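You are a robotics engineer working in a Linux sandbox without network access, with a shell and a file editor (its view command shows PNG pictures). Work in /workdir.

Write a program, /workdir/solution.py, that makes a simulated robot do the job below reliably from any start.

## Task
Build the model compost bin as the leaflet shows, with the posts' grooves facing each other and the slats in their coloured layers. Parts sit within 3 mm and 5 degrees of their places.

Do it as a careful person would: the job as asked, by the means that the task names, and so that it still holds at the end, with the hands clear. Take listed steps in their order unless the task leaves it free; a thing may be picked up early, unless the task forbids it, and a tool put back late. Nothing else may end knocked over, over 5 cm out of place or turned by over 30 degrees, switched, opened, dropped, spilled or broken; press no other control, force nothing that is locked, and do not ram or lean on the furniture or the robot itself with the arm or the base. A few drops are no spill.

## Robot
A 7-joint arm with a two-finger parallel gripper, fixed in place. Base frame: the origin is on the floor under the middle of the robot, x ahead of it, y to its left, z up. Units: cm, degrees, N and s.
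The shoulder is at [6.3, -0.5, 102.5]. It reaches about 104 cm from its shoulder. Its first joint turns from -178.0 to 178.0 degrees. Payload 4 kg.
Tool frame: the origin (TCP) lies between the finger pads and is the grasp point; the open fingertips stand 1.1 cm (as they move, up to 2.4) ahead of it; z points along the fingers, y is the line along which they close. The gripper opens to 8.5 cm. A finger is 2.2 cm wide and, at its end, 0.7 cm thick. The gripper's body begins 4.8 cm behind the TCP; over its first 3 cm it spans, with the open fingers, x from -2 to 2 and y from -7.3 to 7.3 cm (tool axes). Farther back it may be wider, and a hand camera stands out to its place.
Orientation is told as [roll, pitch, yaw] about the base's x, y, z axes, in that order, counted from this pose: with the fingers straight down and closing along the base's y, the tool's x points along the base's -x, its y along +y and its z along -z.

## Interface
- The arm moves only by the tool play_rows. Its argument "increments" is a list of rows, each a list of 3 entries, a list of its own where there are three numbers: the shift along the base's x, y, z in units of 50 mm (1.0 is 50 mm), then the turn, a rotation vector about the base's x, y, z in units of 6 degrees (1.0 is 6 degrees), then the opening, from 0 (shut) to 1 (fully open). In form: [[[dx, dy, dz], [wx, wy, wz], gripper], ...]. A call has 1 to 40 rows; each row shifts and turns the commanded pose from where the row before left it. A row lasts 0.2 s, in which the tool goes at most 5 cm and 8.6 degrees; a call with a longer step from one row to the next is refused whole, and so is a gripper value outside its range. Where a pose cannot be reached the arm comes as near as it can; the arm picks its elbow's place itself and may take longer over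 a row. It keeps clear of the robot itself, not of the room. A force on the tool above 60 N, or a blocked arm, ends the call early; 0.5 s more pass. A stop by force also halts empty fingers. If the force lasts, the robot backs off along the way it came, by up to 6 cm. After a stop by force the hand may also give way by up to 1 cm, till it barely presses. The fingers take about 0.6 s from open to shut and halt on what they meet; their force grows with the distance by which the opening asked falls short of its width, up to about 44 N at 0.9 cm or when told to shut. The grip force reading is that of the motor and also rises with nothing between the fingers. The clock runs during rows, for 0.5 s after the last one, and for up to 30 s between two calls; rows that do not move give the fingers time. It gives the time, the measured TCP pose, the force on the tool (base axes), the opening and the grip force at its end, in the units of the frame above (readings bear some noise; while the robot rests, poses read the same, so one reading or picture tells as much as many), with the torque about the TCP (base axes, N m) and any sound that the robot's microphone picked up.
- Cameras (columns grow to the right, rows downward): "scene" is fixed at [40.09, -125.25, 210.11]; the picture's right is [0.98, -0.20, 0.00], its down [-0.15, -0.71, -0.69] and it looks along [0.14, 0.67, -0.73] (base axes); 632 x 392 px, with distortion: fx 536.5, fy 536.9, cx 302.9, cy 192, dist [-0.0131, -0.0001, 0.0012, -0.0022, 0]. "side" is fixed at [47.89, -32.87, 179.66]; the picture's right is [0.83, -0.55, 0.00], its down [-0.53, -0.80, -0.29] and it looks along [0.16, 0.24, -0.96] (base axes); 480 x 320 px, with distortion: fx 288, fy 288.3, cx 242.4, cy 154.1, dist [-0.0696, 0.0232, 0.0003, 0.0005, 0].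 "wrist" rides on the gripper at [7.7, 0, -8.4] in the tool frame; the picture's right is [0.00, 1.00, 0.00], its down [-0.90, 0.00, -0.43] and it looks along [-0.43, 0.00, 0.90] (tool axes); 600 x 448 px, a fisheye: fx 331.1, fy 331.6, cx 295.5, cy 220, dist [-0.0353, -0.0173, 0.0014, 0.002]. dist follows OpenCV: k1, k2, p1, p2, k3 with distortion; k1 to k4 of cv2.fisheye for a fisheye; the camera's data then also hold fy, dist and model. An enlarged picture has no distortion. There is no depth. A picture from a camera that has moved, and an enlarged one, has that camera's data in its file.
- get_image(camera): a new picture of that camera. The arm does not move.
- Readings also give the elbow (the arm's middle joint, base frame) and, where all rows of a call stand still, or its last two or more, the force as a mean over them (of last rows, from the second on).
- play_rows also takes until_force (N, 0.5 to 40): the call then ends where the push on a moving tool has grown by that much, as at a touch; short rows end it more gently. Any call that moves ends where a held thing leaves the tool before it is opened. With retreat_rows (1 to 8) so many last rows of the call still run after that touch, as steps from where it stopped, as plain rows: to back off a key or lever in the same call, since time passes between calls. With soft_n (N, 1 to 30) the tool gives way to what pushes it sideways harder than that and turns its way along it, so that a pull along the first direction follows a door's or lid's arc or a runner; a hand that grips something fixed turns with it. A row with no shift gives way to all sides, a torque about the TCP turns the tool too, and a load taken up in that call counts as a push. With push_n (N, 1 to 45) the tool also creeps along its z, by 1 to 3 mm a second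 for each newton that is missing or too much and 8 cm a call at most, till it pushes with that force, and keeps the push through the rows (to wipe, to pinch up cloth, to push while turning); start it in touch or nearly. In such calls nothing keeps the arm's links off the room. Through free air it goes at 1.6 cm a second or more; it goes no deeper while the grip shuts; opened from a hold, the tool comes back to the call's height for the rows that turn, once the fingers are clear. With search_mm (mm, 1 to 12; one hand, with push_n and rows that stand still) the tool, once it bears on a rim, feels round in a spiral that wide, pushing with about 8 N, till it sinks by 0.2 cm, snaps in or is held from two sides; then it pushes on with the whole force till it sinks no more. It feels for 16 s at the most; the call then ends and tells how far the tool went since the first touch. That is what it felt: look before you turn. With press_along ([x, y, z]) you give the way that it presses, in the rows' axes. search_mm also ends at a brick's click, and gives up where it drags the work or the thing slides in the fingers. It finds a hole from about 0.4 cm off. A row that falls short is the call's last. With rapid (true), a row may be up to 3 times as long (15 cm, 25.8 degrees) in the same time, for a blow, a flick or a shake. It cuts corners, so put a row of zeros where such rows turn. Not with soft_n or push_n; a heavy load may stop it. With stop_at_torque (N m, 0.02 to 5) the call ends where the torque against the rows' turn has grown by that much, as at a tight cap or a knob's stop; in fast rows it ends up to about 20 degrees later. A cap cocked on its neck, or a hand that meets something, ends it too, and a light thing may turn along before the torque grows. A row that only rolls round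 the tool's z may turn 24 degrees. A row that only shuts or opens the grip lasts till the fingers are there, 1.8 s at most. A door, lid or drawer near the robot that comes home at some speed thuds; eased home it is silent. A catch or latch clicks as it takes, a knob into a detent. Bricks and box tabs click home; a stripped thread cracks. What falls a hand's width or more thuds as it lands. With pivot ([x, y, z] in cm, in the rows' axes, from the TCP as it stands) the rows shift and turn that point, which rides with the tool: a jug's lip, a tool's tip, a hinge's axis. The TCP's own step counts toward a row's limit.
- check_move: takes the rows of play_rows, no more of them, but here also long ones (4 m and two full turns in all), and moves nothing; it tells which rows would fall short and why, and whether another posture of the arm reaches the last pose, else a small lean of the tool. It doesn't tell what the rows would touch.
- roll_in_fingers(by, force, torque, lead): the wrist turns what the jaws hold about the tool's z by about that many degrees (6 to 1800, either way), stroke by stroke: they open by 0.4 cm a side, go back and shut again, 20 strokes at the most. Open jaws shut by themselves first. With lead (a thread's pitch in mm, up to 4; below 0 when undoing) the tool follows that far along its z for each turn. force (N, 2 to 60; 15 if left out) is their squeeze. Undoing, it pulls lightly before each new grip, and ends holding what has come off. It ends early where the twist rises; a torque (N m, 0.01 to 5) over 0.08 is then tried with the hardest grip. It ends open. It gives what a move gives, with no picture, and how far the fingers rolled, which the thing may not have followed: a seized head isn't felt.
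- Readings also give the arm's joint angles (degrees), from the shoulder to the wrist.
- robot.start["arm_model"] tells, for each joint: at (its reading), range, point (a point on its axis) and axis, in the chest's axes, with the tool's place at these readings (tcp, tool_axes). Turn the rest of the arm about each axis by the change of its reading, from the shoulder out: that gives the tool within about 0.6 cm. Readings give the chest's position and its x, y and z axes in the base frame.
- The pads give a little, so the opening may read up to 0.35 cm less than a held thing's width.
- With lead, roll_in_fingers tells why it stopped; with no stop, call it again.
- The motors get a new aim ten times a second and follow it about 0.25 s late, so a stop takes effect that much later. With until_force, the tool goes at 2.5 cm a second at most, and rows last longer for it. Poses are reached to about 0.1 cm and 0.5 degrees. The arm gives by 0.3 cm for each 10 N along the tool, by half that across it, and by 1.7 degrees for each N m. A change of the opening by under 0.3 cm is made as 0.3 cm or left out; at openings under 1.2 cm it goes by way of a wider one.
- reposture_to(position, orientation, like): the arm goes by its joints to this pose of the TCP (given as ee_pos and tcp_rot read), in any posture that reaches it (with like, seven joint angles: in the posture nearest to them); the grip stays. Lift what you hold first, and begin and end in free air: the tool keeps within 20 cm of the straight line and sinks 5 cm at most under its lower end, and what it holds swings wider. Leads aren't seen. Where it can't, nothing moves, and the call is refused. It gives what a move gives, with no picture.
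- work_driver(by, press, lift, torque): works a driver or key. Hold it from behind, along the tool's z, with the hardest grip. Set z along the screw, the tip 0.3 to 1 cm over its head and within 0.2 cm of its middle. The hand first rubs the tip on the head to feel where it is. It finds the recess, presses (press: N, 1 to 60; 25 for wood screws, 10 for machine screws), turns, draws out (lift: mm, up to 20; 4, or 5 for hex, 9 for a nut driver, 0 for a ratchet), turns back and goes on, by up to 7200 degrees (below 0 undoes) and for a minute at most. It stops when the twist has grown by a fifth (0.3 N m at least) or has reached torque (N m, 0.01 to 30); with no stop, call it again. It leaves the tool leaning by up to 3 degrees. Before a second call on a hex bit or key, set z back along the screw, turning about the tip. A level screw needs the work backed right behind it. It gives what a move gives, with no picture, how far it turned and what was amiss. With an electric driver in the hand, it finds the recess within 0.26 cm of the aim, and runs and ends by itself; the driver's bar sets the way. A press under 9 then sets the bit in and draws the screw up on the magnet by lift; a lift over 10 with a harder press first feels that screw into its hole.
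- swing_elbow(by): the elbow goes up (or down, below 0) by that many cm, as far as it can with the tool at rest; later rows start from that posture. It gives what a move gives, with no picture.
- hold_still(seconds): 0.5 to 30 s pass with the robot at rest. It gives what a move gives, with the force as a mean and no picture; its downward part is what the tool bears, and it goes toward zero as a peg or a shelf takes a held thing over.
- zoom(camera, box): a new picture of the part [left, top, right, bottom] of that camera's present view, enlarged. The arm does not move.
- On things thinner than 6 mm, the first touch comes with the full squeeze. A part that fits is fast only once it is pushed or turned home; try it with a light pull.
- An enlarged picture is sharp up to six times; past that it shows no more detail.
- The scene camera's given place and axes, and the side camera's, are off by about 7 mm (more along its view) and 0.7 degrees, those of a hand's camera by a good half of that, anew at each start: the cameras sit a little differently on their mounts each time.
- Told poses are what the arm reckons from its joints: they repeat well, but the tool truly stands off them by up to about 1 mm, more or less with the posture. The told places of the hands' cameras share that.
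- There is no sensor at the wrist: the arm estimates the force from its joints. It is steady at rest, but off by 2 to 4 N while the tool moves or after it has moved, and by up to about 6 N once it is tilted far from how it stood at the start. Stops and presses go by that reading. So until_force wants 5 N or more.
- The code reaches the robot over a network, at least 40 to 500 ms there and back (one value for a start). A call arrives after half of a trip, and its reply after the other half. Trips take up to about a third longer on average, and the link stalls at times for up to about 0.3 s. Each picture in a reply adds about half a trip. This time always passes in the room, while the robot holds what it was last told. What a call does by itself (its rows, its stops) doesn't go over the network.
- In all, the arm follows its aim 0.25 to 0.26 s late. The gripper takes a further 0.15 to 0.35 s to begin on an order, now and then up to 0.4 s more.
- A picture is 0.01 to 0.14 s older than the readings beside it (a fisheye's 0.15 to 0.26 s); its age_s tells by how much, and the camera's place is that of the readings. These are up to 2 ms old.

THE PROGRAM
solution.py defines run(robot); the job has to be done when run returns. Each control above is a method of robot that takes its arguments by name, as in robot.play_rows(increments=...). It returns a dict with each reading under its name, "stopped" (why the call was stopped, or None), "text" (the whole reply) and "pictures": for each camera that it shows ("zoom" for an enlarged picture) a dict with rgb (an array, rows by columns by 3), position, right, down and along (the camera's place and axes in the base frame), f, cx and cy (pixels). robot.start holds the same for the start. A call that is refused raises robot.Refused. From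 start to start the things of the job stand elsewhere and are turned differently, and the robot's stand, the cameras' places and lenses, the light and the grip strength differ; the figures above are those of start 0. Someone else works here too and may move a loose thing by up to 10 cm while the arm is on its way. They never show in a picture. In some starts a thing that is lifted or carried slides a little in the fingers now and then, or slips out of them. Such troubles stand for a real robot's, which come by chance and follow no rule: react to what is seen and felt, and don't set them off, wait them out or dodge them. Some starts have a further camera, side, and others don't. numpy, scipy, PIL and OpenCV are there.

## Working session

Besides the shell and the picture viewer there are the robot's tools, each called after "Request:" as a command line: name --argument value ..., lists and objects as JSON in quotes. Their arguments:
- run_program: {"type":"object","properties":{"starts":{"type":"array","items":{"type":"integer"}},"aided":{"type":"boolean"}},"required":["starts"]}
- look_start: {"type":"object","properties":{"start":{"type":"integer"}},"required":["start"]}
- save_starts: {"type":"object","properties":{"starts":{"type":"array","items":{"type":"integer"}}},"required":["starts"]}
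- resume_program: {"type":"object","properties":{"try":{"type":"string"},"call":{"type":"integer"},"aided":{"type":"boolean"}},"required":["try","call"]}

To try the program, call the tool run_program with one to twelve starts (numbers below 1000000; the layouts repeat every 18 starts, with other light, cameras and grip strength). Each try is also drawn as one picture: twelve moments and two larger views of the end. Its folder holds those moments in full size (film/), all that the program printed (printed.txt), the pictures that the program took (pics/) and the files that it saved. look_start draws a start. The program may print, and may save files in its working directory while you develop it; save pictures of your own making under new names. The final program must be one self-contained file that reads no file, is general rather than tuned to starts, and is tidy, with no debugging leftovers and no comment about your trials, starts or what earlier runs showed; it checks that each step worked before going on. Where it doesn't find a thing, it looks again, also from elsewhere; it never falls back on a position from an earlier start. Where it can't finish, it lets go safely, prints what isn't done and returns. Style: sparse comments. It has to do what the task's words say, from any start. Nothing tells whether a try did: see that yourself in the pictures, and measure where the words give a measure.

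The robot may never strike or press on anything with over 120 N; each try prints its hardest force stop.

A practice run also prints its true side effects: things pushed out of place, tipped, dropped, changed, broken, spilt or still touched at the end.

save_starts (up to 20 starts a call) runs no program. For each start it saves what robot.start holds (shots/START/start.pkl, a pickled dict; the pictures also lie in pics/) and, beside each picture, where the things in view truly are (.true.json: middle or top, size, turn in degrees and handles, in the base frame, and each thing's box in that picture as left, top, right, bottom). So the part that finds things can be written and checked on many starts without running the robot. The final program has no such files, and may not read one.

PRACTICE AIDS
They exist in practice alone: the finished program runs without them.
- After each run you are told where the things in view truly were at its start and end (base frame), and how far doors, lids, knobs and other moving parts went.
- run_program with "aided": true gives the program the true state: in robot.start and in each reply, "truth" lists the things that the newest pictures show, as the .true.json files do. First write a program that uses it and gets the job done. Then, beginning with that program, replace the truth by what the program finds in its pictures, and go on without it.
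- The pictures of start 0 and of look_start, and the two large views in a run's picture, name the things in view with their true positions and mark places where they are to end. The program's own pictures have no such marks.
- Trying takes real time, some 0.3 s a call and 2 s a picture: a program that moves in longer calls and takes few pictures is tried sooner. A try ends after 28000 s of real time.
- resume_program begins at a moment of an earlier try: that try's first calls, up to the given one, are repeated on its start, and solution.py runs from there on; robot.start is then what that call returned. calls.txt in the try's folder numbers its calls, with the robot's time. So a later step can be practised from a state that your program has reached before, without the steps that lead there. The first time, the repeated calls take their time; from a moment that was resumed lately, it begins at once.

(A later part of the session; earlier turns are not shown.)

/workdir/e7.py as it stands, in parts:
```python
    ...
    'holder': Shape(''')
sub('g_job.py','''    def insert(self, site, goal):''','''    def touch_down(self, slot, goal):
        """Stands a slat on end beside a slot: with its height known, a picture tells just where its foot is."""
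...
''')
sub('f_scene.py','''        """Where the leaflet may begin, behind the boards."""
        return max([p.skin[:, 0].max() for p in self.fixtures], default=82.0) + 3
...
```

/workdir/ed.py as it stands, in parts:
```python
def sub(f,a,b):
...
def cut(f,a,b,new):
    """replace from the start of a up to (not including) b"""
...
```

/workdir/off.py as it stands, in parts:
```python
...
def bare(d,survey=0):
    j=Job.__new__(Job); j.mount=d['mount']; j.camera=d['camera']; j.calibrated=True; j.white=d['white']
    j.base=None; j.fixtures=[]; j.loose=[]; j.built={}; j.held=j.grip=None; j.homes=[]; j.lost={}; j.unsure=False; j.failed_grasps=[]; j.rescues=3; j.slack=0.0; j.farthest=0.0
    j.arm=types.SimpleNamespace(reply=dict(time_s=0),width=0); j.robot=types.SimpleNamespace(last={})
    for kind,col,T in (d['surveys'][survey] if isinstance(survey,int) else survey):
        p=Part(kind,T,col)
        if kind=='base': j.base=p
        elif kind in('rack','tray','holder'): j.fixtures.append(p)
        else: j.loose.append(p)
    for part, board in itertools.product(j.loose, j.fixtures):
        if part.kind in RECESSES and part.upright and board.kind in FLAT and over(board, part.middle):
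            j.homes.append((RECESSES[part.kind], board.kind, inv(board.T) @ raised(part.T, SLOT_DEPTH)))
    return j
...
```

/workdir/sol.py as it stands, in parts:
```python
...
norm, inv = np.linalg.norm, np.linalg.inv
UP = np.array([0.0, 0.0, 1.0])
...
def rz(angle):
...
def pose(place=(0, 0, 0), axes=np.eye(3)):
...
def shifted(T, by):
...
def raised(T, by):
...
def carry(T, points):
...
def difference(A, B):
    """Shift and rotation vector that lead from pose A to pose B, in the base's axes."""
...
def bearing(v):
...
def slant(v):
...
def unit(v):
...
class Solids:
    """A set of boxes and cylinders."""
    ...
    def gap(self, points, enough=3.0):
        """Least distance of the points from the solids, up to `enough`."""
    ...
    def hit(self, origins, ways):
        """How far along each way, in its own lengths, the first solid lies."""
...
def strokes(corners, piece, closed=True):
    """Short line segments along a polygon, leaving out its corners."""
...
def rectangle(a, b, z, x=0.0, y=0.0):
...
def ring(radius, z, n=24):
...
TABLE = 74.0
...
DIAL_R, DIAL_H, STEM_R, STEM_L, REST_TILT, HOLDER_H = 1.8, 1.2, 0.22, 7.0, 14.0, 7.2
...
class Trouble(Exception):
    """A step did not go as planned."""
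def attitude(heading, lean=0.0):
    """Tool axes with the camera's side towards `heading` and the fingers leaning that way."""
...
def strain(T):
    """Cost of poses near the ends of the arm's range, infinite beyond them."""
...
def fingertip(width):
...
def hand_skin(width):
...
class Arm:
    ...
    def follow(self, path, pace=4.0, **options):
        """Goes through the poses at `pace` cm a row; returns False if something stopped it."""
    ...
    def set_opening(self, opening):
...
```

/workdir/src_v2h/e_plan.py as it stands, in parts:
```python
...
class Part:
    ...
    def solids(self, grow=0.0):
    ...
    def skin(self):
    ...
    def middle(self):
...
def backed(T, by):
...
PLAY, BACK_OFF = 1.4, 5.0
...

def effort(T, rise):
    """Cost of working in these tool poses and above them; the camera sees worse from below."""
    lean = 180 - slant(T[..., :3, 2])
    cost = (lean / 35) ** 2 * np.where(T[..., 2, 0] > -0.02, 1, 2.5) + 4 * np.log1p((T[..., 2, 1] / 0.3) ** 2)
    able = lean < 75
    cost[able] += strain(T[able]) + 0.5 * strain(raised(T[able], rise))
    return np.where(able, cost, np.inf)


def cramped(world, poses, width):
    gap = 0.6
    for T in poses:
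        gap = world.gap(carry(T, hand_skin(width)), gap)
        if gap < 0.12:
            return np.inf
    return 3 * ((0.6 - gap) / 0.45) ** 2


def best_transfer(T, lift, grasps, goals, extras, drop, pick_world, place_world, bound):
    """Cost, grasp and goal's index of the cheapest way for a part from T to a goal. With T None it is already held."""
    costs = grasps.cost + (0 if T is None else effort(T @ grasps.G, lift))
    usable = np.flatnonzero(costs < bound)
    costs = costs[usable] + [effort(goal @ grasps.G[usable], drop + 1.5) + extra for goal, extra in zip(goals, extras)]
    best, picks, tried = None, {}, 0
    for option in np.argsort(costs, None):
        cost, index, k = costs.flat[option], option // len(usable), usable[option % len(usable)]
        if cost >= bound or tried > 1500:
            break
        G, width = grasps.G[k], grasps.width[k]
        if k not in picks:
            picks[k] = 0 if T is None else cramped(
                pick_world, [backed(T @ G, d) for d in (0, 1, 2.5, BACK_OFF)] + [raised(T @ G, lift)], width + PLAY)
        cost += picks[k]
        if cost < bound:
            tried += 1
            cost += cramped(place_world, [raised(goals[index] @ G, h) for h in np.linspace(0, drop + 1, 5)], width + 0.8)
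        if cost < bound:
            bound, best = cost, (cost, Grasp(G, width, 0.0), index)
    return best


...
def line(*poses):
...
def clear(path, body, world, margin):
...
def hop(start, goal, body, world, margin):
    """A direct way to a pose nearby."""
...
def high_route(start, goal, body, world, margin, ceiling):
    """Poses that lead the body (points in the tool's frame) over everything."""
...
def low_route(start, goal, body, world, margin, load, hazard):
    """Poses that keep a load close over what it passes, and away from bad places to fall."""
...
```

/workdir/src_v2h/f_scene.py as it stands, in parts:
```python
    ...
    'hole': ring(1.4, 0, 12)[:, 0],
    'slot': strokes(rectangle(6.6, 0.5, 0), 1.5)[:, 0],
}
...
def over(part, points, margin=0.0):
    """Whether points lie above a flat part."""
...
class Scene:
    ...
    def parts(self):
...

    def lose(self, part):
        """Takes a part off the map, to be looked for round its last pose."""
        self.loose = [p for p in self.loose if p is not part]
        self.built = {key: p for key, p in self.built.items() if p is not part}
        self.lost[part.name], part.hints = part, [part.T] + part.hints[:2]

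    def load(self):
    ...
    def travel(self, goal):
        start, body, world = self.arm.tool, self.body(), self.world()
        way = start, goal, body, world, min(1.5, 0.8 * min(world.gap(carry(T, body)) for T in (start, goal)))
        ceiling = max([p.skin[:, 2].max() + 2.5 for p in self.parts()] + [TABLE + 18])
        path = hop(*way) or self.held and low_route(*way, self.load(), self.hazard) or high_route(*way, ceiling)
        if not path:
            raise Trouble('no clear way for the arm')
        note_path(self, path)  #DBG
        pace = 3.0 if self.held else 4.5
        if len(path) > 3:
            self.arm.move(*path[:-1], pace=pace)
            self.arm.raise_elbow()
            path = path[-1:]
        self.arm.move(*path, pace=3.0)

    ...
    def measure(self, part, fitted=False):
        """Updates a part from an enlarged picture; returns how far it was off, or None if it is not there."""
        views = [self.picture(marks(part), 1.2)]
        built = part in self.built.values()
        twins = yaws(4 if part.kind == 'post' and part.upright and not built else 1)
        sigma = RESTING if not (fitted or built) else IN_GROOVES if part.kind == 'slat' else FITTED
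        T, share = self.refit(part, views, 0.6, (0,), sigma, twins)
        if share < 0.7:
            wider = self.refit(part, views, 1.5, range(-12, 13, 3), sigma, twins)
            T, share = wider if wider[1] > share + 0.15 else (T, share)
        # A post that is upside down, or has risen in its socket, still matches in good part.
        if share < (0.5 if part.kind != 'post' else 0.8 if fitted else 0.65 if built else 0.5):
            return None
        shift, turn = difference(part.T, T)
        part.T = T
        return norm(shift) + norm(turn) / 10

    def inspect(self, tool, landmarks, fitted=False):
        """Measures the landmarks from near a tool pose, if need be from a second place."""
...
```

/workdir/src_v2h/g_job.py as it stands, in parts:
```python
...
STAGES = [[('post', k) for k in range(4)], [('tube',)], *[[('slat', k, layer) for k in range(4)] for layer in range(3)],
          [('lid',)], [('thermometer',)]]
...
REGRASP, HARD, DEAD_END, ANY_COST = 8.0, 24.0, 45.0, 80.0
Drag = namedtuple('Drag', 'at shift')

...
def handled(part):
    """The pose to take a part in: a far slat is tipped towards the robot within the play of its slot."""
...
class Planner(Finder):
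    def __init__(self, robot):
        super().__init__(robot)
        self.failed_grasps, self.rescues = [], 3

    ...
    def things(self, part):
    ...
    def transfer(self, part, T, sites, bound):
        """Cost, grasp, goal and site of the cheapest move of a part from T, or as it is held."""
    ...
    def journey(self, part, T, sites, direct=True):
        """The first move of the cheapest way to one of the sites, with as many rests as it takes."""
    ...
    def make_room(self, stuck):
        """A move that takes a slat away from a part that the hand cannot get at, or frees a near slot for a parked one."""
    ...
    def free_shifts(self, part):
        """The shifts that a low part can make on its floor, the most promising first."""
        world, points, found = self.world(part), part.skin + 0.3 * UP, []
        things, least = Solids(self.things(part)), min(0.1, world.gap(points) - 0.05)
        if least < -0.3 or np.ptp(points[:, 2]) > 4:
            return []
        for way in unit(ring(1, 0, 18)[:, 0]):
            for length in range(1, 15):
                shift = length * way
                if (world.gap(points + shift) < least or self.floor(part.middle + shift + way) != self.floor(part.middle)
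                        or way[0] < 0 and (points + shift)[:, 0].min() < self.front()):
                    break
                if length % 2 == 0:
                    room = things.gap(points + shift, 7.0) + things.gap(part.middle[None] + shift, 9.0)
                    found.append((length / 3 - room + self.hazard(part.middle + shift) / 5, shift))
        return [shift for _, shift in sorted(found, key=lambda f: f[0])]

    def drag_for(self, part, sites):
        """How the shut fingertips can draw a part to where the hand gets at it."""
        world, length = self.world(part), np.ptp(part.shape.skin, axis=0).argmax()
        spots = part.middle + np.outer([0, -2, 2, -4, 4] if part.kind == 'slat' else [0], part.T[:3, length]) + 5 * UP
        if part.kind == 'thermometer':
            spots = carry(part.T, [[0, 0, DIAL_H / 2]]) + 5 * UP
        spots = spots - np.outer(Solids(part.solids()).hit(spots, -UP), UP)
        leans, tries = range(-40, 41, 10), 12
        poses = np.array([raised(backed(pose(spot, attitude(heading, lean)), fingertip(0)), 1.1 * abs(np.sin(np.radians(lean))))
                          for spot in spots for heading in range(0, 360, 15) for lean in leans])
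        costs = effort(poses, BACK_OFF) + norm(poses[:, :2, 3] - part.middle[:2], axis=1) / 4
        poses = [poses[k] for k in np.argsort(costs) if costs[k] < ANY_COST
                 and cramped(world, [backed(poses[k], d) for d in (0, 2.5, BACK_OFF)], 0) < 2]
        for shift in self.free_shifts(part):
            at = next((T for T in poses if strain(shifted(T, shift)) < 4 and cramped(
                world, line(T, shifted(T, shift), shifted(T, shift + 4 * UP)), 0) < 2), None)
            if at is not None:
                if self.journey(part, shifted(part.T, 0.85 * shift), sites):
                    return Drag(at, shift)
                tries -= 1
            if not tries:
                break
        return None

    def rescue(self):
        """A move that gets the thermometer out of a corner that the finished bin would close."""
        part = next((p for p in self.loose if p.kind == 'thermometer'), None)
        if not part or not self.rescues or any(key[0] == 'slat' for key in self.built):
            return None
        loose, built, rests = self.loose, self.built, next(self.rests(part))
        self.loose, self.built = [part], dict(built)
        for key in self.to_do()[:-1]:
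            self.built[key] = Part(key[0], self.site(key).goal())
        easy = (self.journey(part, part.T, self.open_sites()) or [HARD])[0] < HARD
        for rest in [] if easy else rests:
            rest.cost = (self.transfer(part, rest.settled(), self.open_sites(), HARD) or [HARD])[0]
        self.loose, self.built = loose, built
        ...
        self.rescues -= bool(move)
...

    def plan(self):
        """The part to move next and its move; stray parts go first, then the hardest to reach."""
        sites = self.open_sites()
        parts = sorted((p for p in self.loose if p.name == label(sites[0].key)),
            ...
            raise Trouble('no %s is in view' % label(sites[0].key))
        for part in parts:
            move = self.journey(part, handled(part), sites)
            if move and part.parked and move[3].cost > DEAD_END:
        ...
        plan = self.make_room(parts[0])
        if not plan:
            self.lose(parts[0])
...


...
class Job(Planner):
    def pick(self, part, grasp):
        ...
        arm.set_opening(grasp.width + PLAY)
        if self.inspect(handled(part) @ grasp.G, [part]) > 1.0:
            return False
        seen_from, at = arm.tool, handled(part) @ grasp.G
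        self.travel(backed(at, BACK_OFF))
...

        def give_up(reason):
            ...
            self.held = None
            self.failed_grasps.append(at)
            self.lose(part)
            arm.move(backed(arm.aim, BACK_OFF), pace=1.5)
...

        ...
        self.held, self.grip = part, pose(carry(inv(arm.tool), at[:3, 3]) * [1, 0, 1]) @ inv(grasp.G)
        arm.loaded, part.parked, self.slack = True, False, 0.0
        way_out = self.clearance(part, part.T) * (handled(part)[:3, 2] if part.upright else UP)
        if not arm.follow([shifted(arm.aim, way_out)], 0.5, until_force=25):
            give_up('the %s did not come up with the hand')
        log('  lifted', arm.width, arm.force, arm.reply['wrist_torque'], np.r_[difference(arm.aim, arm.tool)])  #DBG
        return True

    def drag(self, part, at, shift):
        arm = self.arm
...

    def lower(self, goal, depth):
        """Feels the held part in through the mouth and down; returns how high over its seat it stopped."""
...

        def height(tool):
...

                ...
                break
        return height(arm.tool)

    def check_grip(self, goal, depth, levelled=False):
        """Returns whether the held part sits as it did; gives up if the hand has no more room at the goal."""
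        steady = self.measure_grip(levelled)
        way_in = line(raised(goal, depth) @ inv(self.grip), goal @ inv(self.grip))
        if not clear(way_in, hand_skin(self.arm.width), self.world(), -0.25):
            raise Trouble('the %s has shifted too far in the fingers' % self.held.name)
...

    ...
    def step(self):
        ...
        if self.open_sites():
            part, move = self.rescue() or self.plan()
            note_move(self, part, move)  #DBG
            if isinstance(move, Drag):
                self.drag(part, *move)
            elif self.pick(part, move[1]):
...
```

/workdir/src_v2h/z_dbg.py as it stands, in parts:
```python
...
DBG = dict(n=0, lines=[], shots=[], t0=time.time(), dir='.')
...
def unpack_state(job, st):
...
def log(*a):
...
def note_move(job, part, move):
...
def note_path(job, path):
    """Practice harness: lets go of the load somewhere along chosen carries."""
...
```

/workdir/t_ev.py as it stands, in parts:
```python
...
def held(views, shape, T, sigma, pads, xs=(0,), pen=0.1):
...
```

View /workdir/view/t.png

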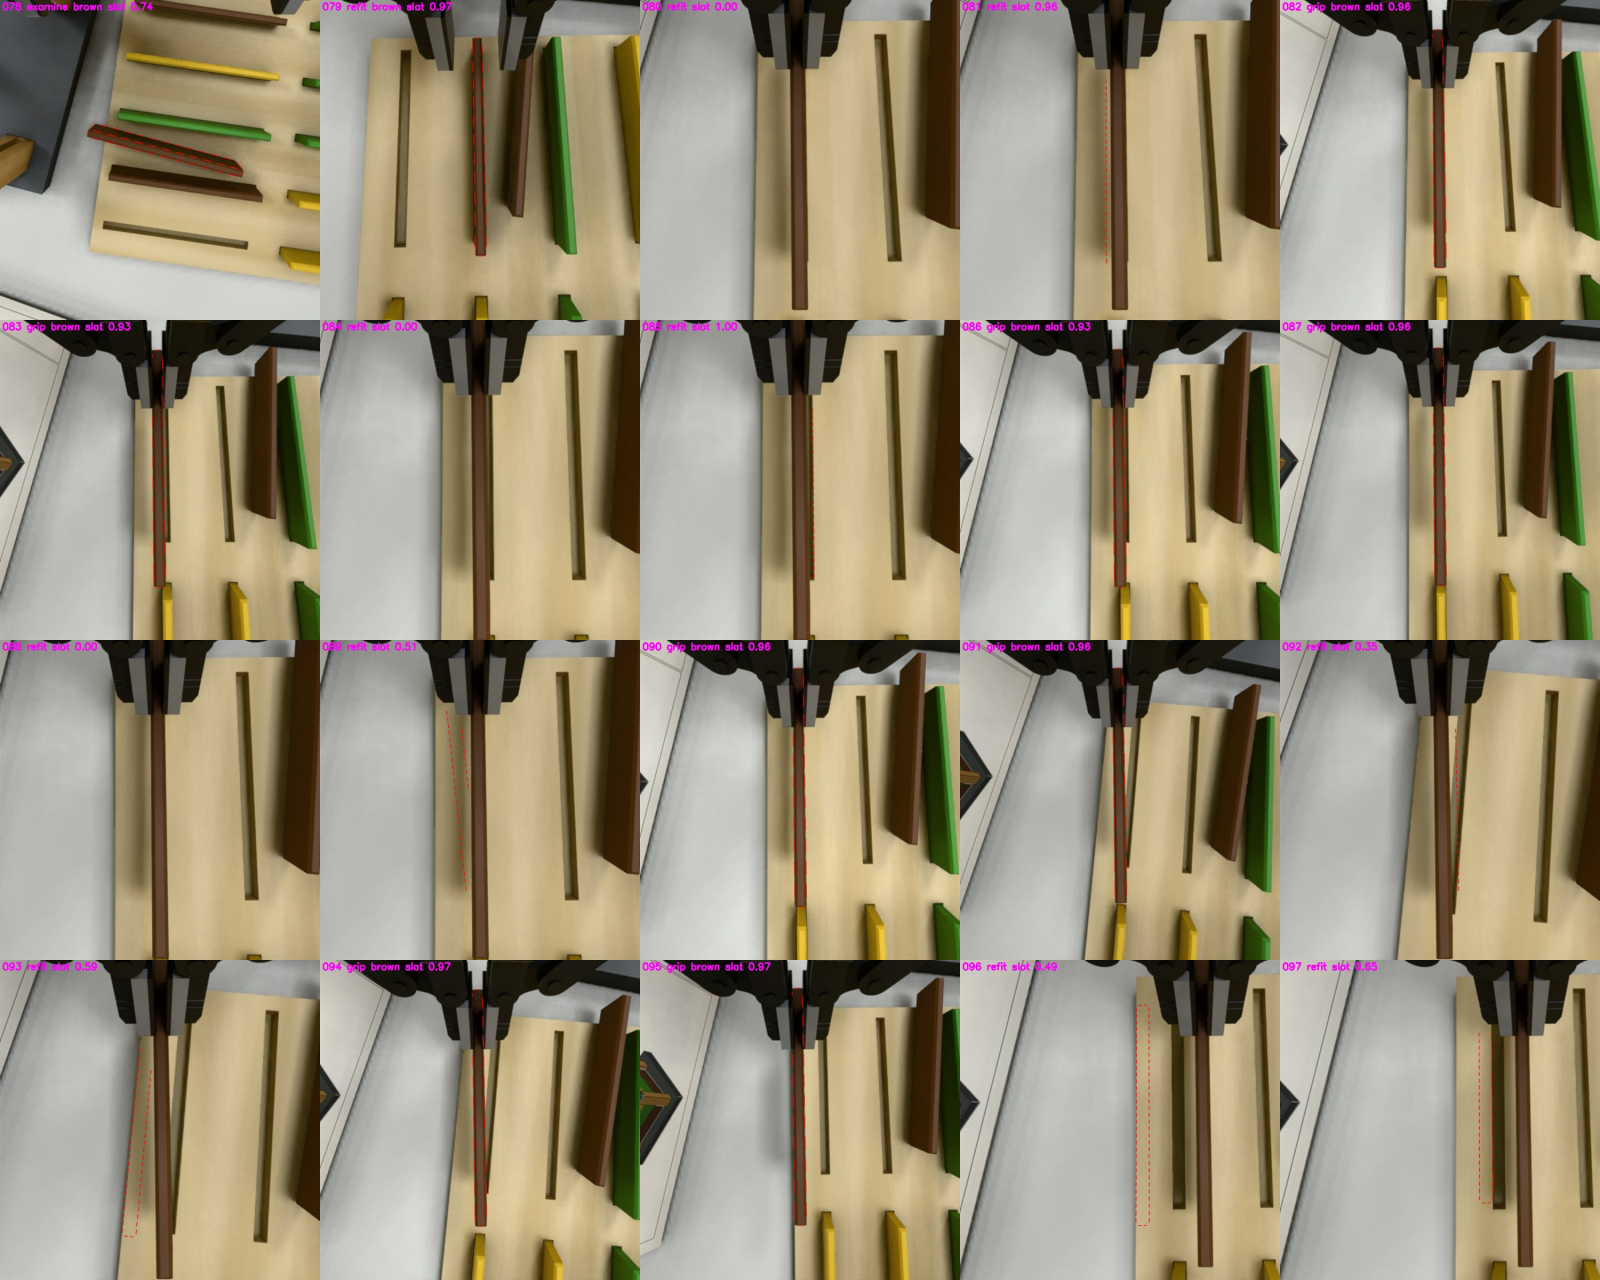

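```bash
cd /workdir; for k in slot socket hole; do echo $k; grep -h "refit $k share" runs/02[89]*/log.txt runs/03*/log.txt | awk '{print substr($5,1,3)}' | sort | uniq -c | tr '\n' ' '; echo; done
python - <<'E'
from ed import *
sub('f_scene.py',"    'slot': strokes(rectangle(6.6, 0.5, 0), 1.5)[:, 0],","    'slot': np.concatenate([strokes(rectangle(6.6, y, 0), 2.0)[:, 0] for y in (0.2, 0.6)]),")
sub('f_scene.py',"""        # A post that is upside down, or has risen in its socket, still matches in good part.
        if share < (0.5 if part.kind != 'post' else 0.8 if fitted else 0.65 if built else 0.5):
""","""        # A shadow matches a slot in good part, and so does a post that is upside down or has risen in its socket.
        if share < {'slot': 0.7, 'post': 0.8 if fitted else 0.65 if built else 0.5}.get(part.kind, 0.5):
""")
sub('f_scene.py','''    def lose(self, part):
        """Takes a part off the map, to be looked for round its last pose."""
        self.loose = [p for p in self.loose if p is not part]
        self.built = {key: p for key, p in self.built.items() if p is not part}
''','''    def forget(self, part):
        self.loose = [p for p in self.loose if p is not part]
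        self.built = {key: p for key, p in self.built.items() if p is not part}

    def lose(self, part):
        """Takes a part off the map, to be looked for round its last pose."""
        self.forget(part)
''')
cut('f_scene.py','        way = start, goal, body, world, min(1.5,','        note_path(self, path)','''        gap = min(world.gap(carry(T, body)) for T in (start, goal))
        ceiling = max([p.skin[:, 2].max() + 2.5 for p in self.parts()] + [TABLE + 18])
        for margin in (min(1.5, 0.8 * gap), min(0.1, gap - 0.05)):
            way = start, goal, body, world, margin
            path = hop(*way) or self.held and low_route(*way, self.load(), self.hazard) or high_route(*way, ceiling)
            if path:
                break
        else:
            raise Trouble('no clear way for the arm')
''')
sub('e_plan.py','''            picks[k] = 0 if T is None else cramped(
                pick_world, [backed(T @ G, d) for d in (0, 1, 2.5, BACK_OFF)] + [raised(T @ G, lift)], width + PLAY)
''','''            picks[k] = 0 if T is None else cramped(pick_world, [*way_in(T @ G), raised(T @ G, lift)], width + PLAY)
''')
sub('e_plan.py','''    costs = grasps.cost + (0 if T is None else effort(T @ grasps.G, lift))
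''','''    costs = grasps.cost + (0 if T is None else effort(T @ grasps.G, lift, BACK_OFF))
''')
sub('e_plan.py','''def effort(T, rise):
    """Cost of working in these tool poses and above them; the camera sees worse from below."""
''','''def effort(T, rise, back=0.0):
    """Cost of working in these tool poses, above them and behind them; the camera sees worse from below."""
''')
sub('e_plan.py','''    able = lean < 75
''','''    able = lean < 75
    able[able] = strain(T[able] @ pose(-back * UP)) < np.inf
''')
sub('e_plan.py','''def cramped(world, poses, width):''','''def way_in(T):
    """The hand comes down from above, and then along its fingers."""
    return [backed(T, d) for d in (0, 1, 2.5)] + [raised(backed(T, BACK_OFF), h) for h in (0, 3, 6, 10)]


def cramped(world, poses, width):''')
sub('g_job.py','''        way_in = line(raised(goal, depth) @ inv(self.grip), goal @ inv(self.grip))
        if not clear(way_in,''','''        way_down = line(raised(goal, depth) @ inv(self.grip), goal @ inv(self.grip))
        if not clear(way_down,''')
sub('g_job.py',"Drag = namedtuple('Drag', 'at shift')","Drag = namedtuple('Drag', 'at shift on_top')")
sub('g_job.py',"self.failed_grasps, self.rescues = [], 3","self.failed_grasps, self.drags, self.rescues = [], [], 3")
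sub('g_job.py',"        for way in unit(ring(1, 0, 18)[:, 0]):\n","        for way in unit(ring(1, 0, 18)[:, 0]) @ rz(bearing(part.T[:3, 0])).T:\n")
cut('g_job.py','    def drag_for(self, part, sites):','    def rescue(self):','''    def drag_for(self, part, sites=None):
        """How the shut fingertips can draw a part, or push a slat by its end; with sites, to where it can go on to them."""
        world, tries = self.world(part), 10
        tops = carry(part.T, [[0, 0, DIAL_H / 2]]) if part.kind == 'thermometer' else part.middle[None]
        pushes = []
        if part.kind == 'slat':
            tops = tops + np.outer([0, -2, 2, -4, 4], part.T[:3, 0])
            pushes = [(-end * part.T[:3, 0], touches(carry(part.T, [[8.1 * end, 0, z] for z in (1.6, 0.7, 2.5)]), self.world()))
                      for end in (1, -1)]
        tops = tops + np.outer(5 - Solids(part.solids()).hit(tops + 5 * UP, -UP), UP)
        draws = touches(tops, world) if part.kind != 'slat' or abs(part.T[2, 1]) > 0.995 else []
        for shift in self.free_shifts(part):
            options = [Drag(T, shift, True) for T in draws] + [
                Drag(T, shift + 0.8 * way * [1, 1, 0], False) for way, poses in pushes if way @ unit(shift) > 0.95 for T in poses]
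            tried = [d.on_top for place, d in self.drags if norm(place - part.middle) < 1 and unit(d.shift) @ unit(shift) > 0.9]
            drag = next((d for d in options if d.on_top not in tried for T in [shifted(d.at, d.shift)]
                         if strain(T) < 4 and cramped(world, line(d.at, T, raised(T, 4)), 0) < 2), None)
            if drag and (not sites or self.journey(part, shifted(part.T, 0.85 * shift), sites)):
                return drag
            tries -= bool(drag)
            if not tries:
                break
        return None

    def dig_out(self):
        """A move for a slat that has fallen into the bin, or for a built part that keeps the hand from it."""
        stray = next((p for p in self.loose if p.kind == 'slat' and over(self.base, p.middle, -4)), None)
        if not stray:
            return None
        rests, built = list(self.rests(stray)), self.built
        move = self.journey(stray, stray.T, rests[0])
        if move:
            return stray, move
        self.built = {key: p for key, p in built.items() if key[0] == 'post'}
        moves = [self.transfer(stray, stray.T, sites, ANY_COST) for sites in rests]
        self.built = built
        for _, grasp, _, _ in sorted(filter(None, moves), key=lambda m: m[0]):
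            hand = np.concatenate([carry(T, hand_skin(grasp.width + PLAY)) for T in way_in(stray.T @ grasp.G)])
            for key in (k for keys in STAGES[1:5] for k in keys if k in built and Solids(built[k].solids()).gap(hand) < 0.5):
                part = built[max(k for k in built if k[:2] == key[:2])]
                move = self.transfer(part, part.T, next(self.rests(part)), ANY_COST)
                if move:
                    return part, move
        return None

''')
sub('e_plan.py','''def best_transfer(''','''def touches(spots, world):
    """The poses in which the shut fingertips come down on one of the spots, the easiest first."""
    poses = np.array([raised(backed(pose(spot, attitude(heading, lean)), fingertip(0)), 1.1 * abs(np.sin(np.radians(lean))))
                      for spot in spots for heading in range(0, 360, 15) for lean in range(-40, 41, 10)])
    costs = effort(poses, BACK_OFF, BACK_OFF) + norm(poses[:, :2, 3] - spots[0, :2], axis=1) / 4
    return [poses[k] for k in np.argsort(costs) if costs[k] < ANY_COST and cramped(world, way_in(poses[k]), 0) < 2]


def best_transfer(''')
cut('g_job.py','        for part in parts:\n            move = self.journey(part, handled(part), sites)','        if not plan:','''        hard = []
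        for part in parts:
            move = self.journey(part, handled(part), sites)
            if move and part.parked and move[3].cost > DEAD_END:
                continue
            if move and (move[0] < HARD or part.upright) or not self.can_wait(part):
                move = move or self.drag_for(part, sites)
                if move:
                    return part, move
            else:
                hard.append((part, move))
        for part, move in hard:
            move = move or self.drag_for(part, sites)
            if move:
                return part, move
        plan = self.make_room(parts[0])
        if not plan and not parts[0].upright:
            drag = self.drag_for(parts[0])
            plan = drag and (parts[0], drag)
''')
sub('g_job.py','''    def plan(self):
        """The part to move next and its move; stray parts go first, then the hardest to reach."""
''','''    def can_wait(self, part):
        """Whether a stray slat lies in nothing's way; it is easier to set up again once more slots are free."""
        near_bin = over(self.base, part.middle, 3.0)
        return part.kind == 'slat' and not near_bin and Solids(self.things(part)).gap(part.skin) > 0.5

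    def plan(self):
        """The part to move next and its move; stray parts go first, then the hardest to reach."""
''')
sub('g_job.py','''        if self.inspect(handled(part) @ grasp.G, [part]) > 1.0:
            return False
''','''        self.failed_grasps.append(handled(part) @ grasp.G)
        if self.inspect(handled(part) @ grasp.G, [part]) > 1.0:
            return False
''')
sub('g_job.py','''            self.failed_grasps.append(at)
''','')
sub('g_job.py','''        arm.loaded, part.parked, self.slack = True, False, 0.0
''','''        arm.loaded, part.parked, self.slack = True, False, 0.0
        self.forget(part)
        self.loose.append(part)
''')
sub('g_job.py','''np.r_[difference(arm.aim, arm.tool)])  #DBG
        return True
''','''np.r_[difference(arm.aim, arm.tool)])  #DBG
        self.failed_grasps.pop()
        return True
''')
cut('g_job.py','    def drag(self, part, at, shift):','    def lower(self','''    def drag(self, part, drag):
        arm, (at, shift, on_top) = self.arm, drag
        self.drags.append((part.middle, drag))
        arm.set_opening(0)
        self.travel(backed(at, BACK_OFF))
        self.lose(part)
        arm.follow([at, raised(at, -0.25 * on_top)], 0.5, until_force=6 if on_top else 10)
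        log('  touch', np.r_[difference(at, arm.tool)], arm.force)  #DBG
        if norm(difference(at, arm.tool)[0]) < 0.6:
            contact = dict(push_n=7, press_along=[0, 0, -1]) if on_top else dict(until_force=10)
            arm.follow([shifted(arm.aim, shift)], 0.5, **contact)
            log('  dragged', shift, np.r_[difference(at, arm.tool)], arm.force)  #DBG
            arm.aim, part.T = arm.tool, shifted(part.T, (arm.tool - at)[:3, 3] * [1, 1, 0])
        arm.move(raised(arm.aim, 4.0), pace=1.5)

''')
sub('g_job.py','self.drag(part, *move)','self.drag(part, move)')
sub('g_job.py','self.rescue() or self.plan()','self.dig_out() or self.rescue() or self.plan()')
sub('g_job.py','''                break
        return height(arm.tool)
''','''                break
        if self.held.kind == 'slat' and slant(goal[:3, 2]) > 5 and abs(height(arm.tool) - depth) < 0.25:
            arm.follow([arm.aim], push_n=8, search_mm=3, press_along=[0, 0, -1])
            log('    searched', np.r_[difference(arm.aim, arm.tool)], arm.force, arm.reply['text'][:400])  #DBG
            arm.aim = arm.tool
        return height(arm.tool)
''')
E
sed -i 's/j.failed_grasps=\[\];/j.failed_grasps=[]; j.drags=[];/' off.py; grep -n "def note_move" -A22 src/z_dbg.py; python build.py --lib
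cat > t_200.py <<'E'
from off import *
sol.log=print
import sys
for run,call in (('038_start200',210),('038_start202',221),('038_start202',253),('038_start206',366),('038_start207',324),('038_start201',9999),('036_start110',9999),('034_start110',384)):
    d=load(run); j=bare(d,[]); unpack_state(j,d['states'][max(c for c in d['states'] if c<=call)]); j.arm.width=8.5
    t=time.time()
    try:
        p,m=j.dig_out() or j.plan(); print(run,end=' '); note_move(j,p,m)
    except Trouble as e: print(run,e)
    print('   took %.0f'%(time.time()-t))
E
python t_200.py
```

```text
slot
      6 0.0       1 0.3       2 0.4       4 0.5       1 0.6       1 0.7      19 0.9      20 1.0 
socket
     28 0.5      20 0.6      67 0.7      29 0.8      24 0.9      11 1.0 
hole
     37 1.0 
145:def note_move(job, part, move):
146-    if isinstance(move, Drag):
147-        log('== drag', part.name, part.middle, move.shift, 'lean %.0f' % (180 - slant(move.at[:3, 2])), 'heading %.0f' % bearing(move.at[:3, 0]), move.at[:3, 3],
148-            't', job.arm.reply['time_s'], 'real %.0f' % (time.time() - DBG['t0']), 'call', DBG['calls'])
149-    elif move:
150-        cost, grasp, goal, site = move
151-        at = job.arm.tool if job.held else part.T @ grasp.G
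152-        log('==', site.key or 'rest z%.0f %s' % (slant(goal[:3, 2]), goal[:2, 3]), part.name, part.middle, 'z%.0f' % slant(part.T[:3, 2]), 'cost %.1f' % cost,
153-            'leans %.0f %.0f' % tuple((180 - slant(T[:3, 2])) * np.sign(T[2, 0] + 0.001) for T in (at, goal @ grasp.G)), 'w %.1f' % grasp.width, grasp.G[:3, 3],
154-            't', job.arm.reply['time_s'], 'real %.0f' % (time.time() - DBG['t0']), 'call', DBG['calls'])
155-
156-
157-DROPS = {}
158-
159-
160-def note_path(job, path):
161-    """Practice harness: lets go of the load somewhere along chosen carries."""
162-    if not job.held or len(path) < 4:
163-        return
164-    low = [carry(T, job.load())[:, 2].min() - TABLE for T in path]
165-    log('   carry', len(path), 'heights %.1f %.1f %.1f' % (min(low), np.median(low), max(low)))
166-    seed = int(abs(job.robot.start['ee_pos'][0] * 1000 + job.mount[0] * 1e6))
167-    rng = DBG.setdefault('rng', np.random.default_rng(seed))
2446 lines
038_start200 == rest z180 [73.3  16.06] brown slat [49.79 -4.2  79.1 ] z84 cost 30.8 leans 74 -60 w 0.6 [ 2.23 -0.   -0.51] t 0 real 8 call 0
   took 8
038_start202 == ('slat', 2, 0) brown slat [63.46  6.08 76.06] z0 cost 0.9 leans 15 15 w 0.6 [-1.37  0.    4.07] t 0 real 17 call 0
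   took 9
038_start202 == ('slat', 2, 0) brown slat [63.46  6.08 76.06] z0 cost 0.9 leans 15 15 w 0.6 [-1.37  0.    4.07] t 0 real 26 call 0
   took 9
038_start206 == drag brown slat [ 49.85 -11.42  75.24] [14.66  2.04  0.  ] lean 30 heading 90 [ 41.74 -13.16  78.43] t 0 real 173 call 0
   took 147
038_start207 == drag brown slat [44.32  1.19 75.22] [-1.16 -2.54  0.  ] lean 0 heading -0 [46.85  8.87 78.68] t 0 real 191 call 0
   took 18
038_start201 == rest z0 [ 57.28 -27.75] tube [56.66 -9.67 82.03] z0 cost 0.0 leans 0 0 w 2.2 [ 0.   0.  12.4] t 0 real 217 call 0
   took 25
036_start110 the hand cannot get at the brown slat
   took 13
034_start110 == drag brown slat [ 79.64 -10.05  74.27] [-1.97 -0.34  0.  ] lean 10 heading 15 [ 79.24 -10.15  77.12] t 0 real 253 call 0
   took 23
```

```bash
cd /workdir && ls && wc -l src/*.py && python build.py --final && python lint.py; wc -l solution.py
```

```text
__pycache__
an.sh
ba.py
ba2.py
build.py
cal.pkl
col.py
data.py
devlib.py
dump.py
e1.py
e10.py
e2.py
e3.py
e4.py
e5.py
e6.py
e7.py
e8.py
e9.py
ed.py
ends.py
ev.pkl
exp1.py
final_v2f.py
final_v2g.py
final_v2h.py
fm.py
grips.pkl
gs.py
lint.py
loc_cases.pkl
mont.py
montage.py
o1.txt
o2.txt
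off.py
pics
runs
sh.py
shots
slatgrips.pkl
sol.py
sol_before.py
solution.py
src
src_v1
src_v2a
src_v2b
src_v2c
src_v2d
src_v2e
src_v2f
src_v2g
src_v2h
st_end.py
st_slip.py
start0
summ.py
t1.py
t2.py
t3.py
t4.py
t5.py
t6.py
t66.py
t7.py
t8.py
t9.py
t_110.py
t_200.py
t_a.py
t_a2.py
t_a3.py
t_amb.py
t_b.py
t_board.py
t_cal.py
t_cs.py
t_det.py
t_ds.py
t_ev.py
t_ev2.py
t_ex.py
t_ex2.py
t_exp.py
t_fl.py
t_ft.py
t_gr.py
t_gr2.py
t_gr3.py
t_gr4.py
t_gr5.py
t_gr6.py
t_lat.py
t_loc.py
t_loc2.py
t_loc3.py
t_lv.py
t_lv2.py
t_oe.py
t_ortho.py
t_plan.py
t_s.py
t_slip.py
t_slot.py
t_st.py
t_sw.py
t_sw2.py
t_tab.py
t_th.py
t_th2.py
t_tint.py
t_tip0.py
t_tip1.py
t_tip2.py
t_tip3.py
t_tip4.py
t_tip5.py
t_w.py
t_w2.py
tints.pkl
view
vis0.py
   292 src/a_geom.py
   238 src/b_vision.py
   162 src/c_detect.py
   161 src/d_arm.py
   242 src/e_plan.py
   567 src/f_scene.py
   570 src/g_job.py
   214 src/z_dbg.py
  2446 total
2183 lines
once: ['run']
undefined: set()
attrs never read set()
2183 solution.py
```

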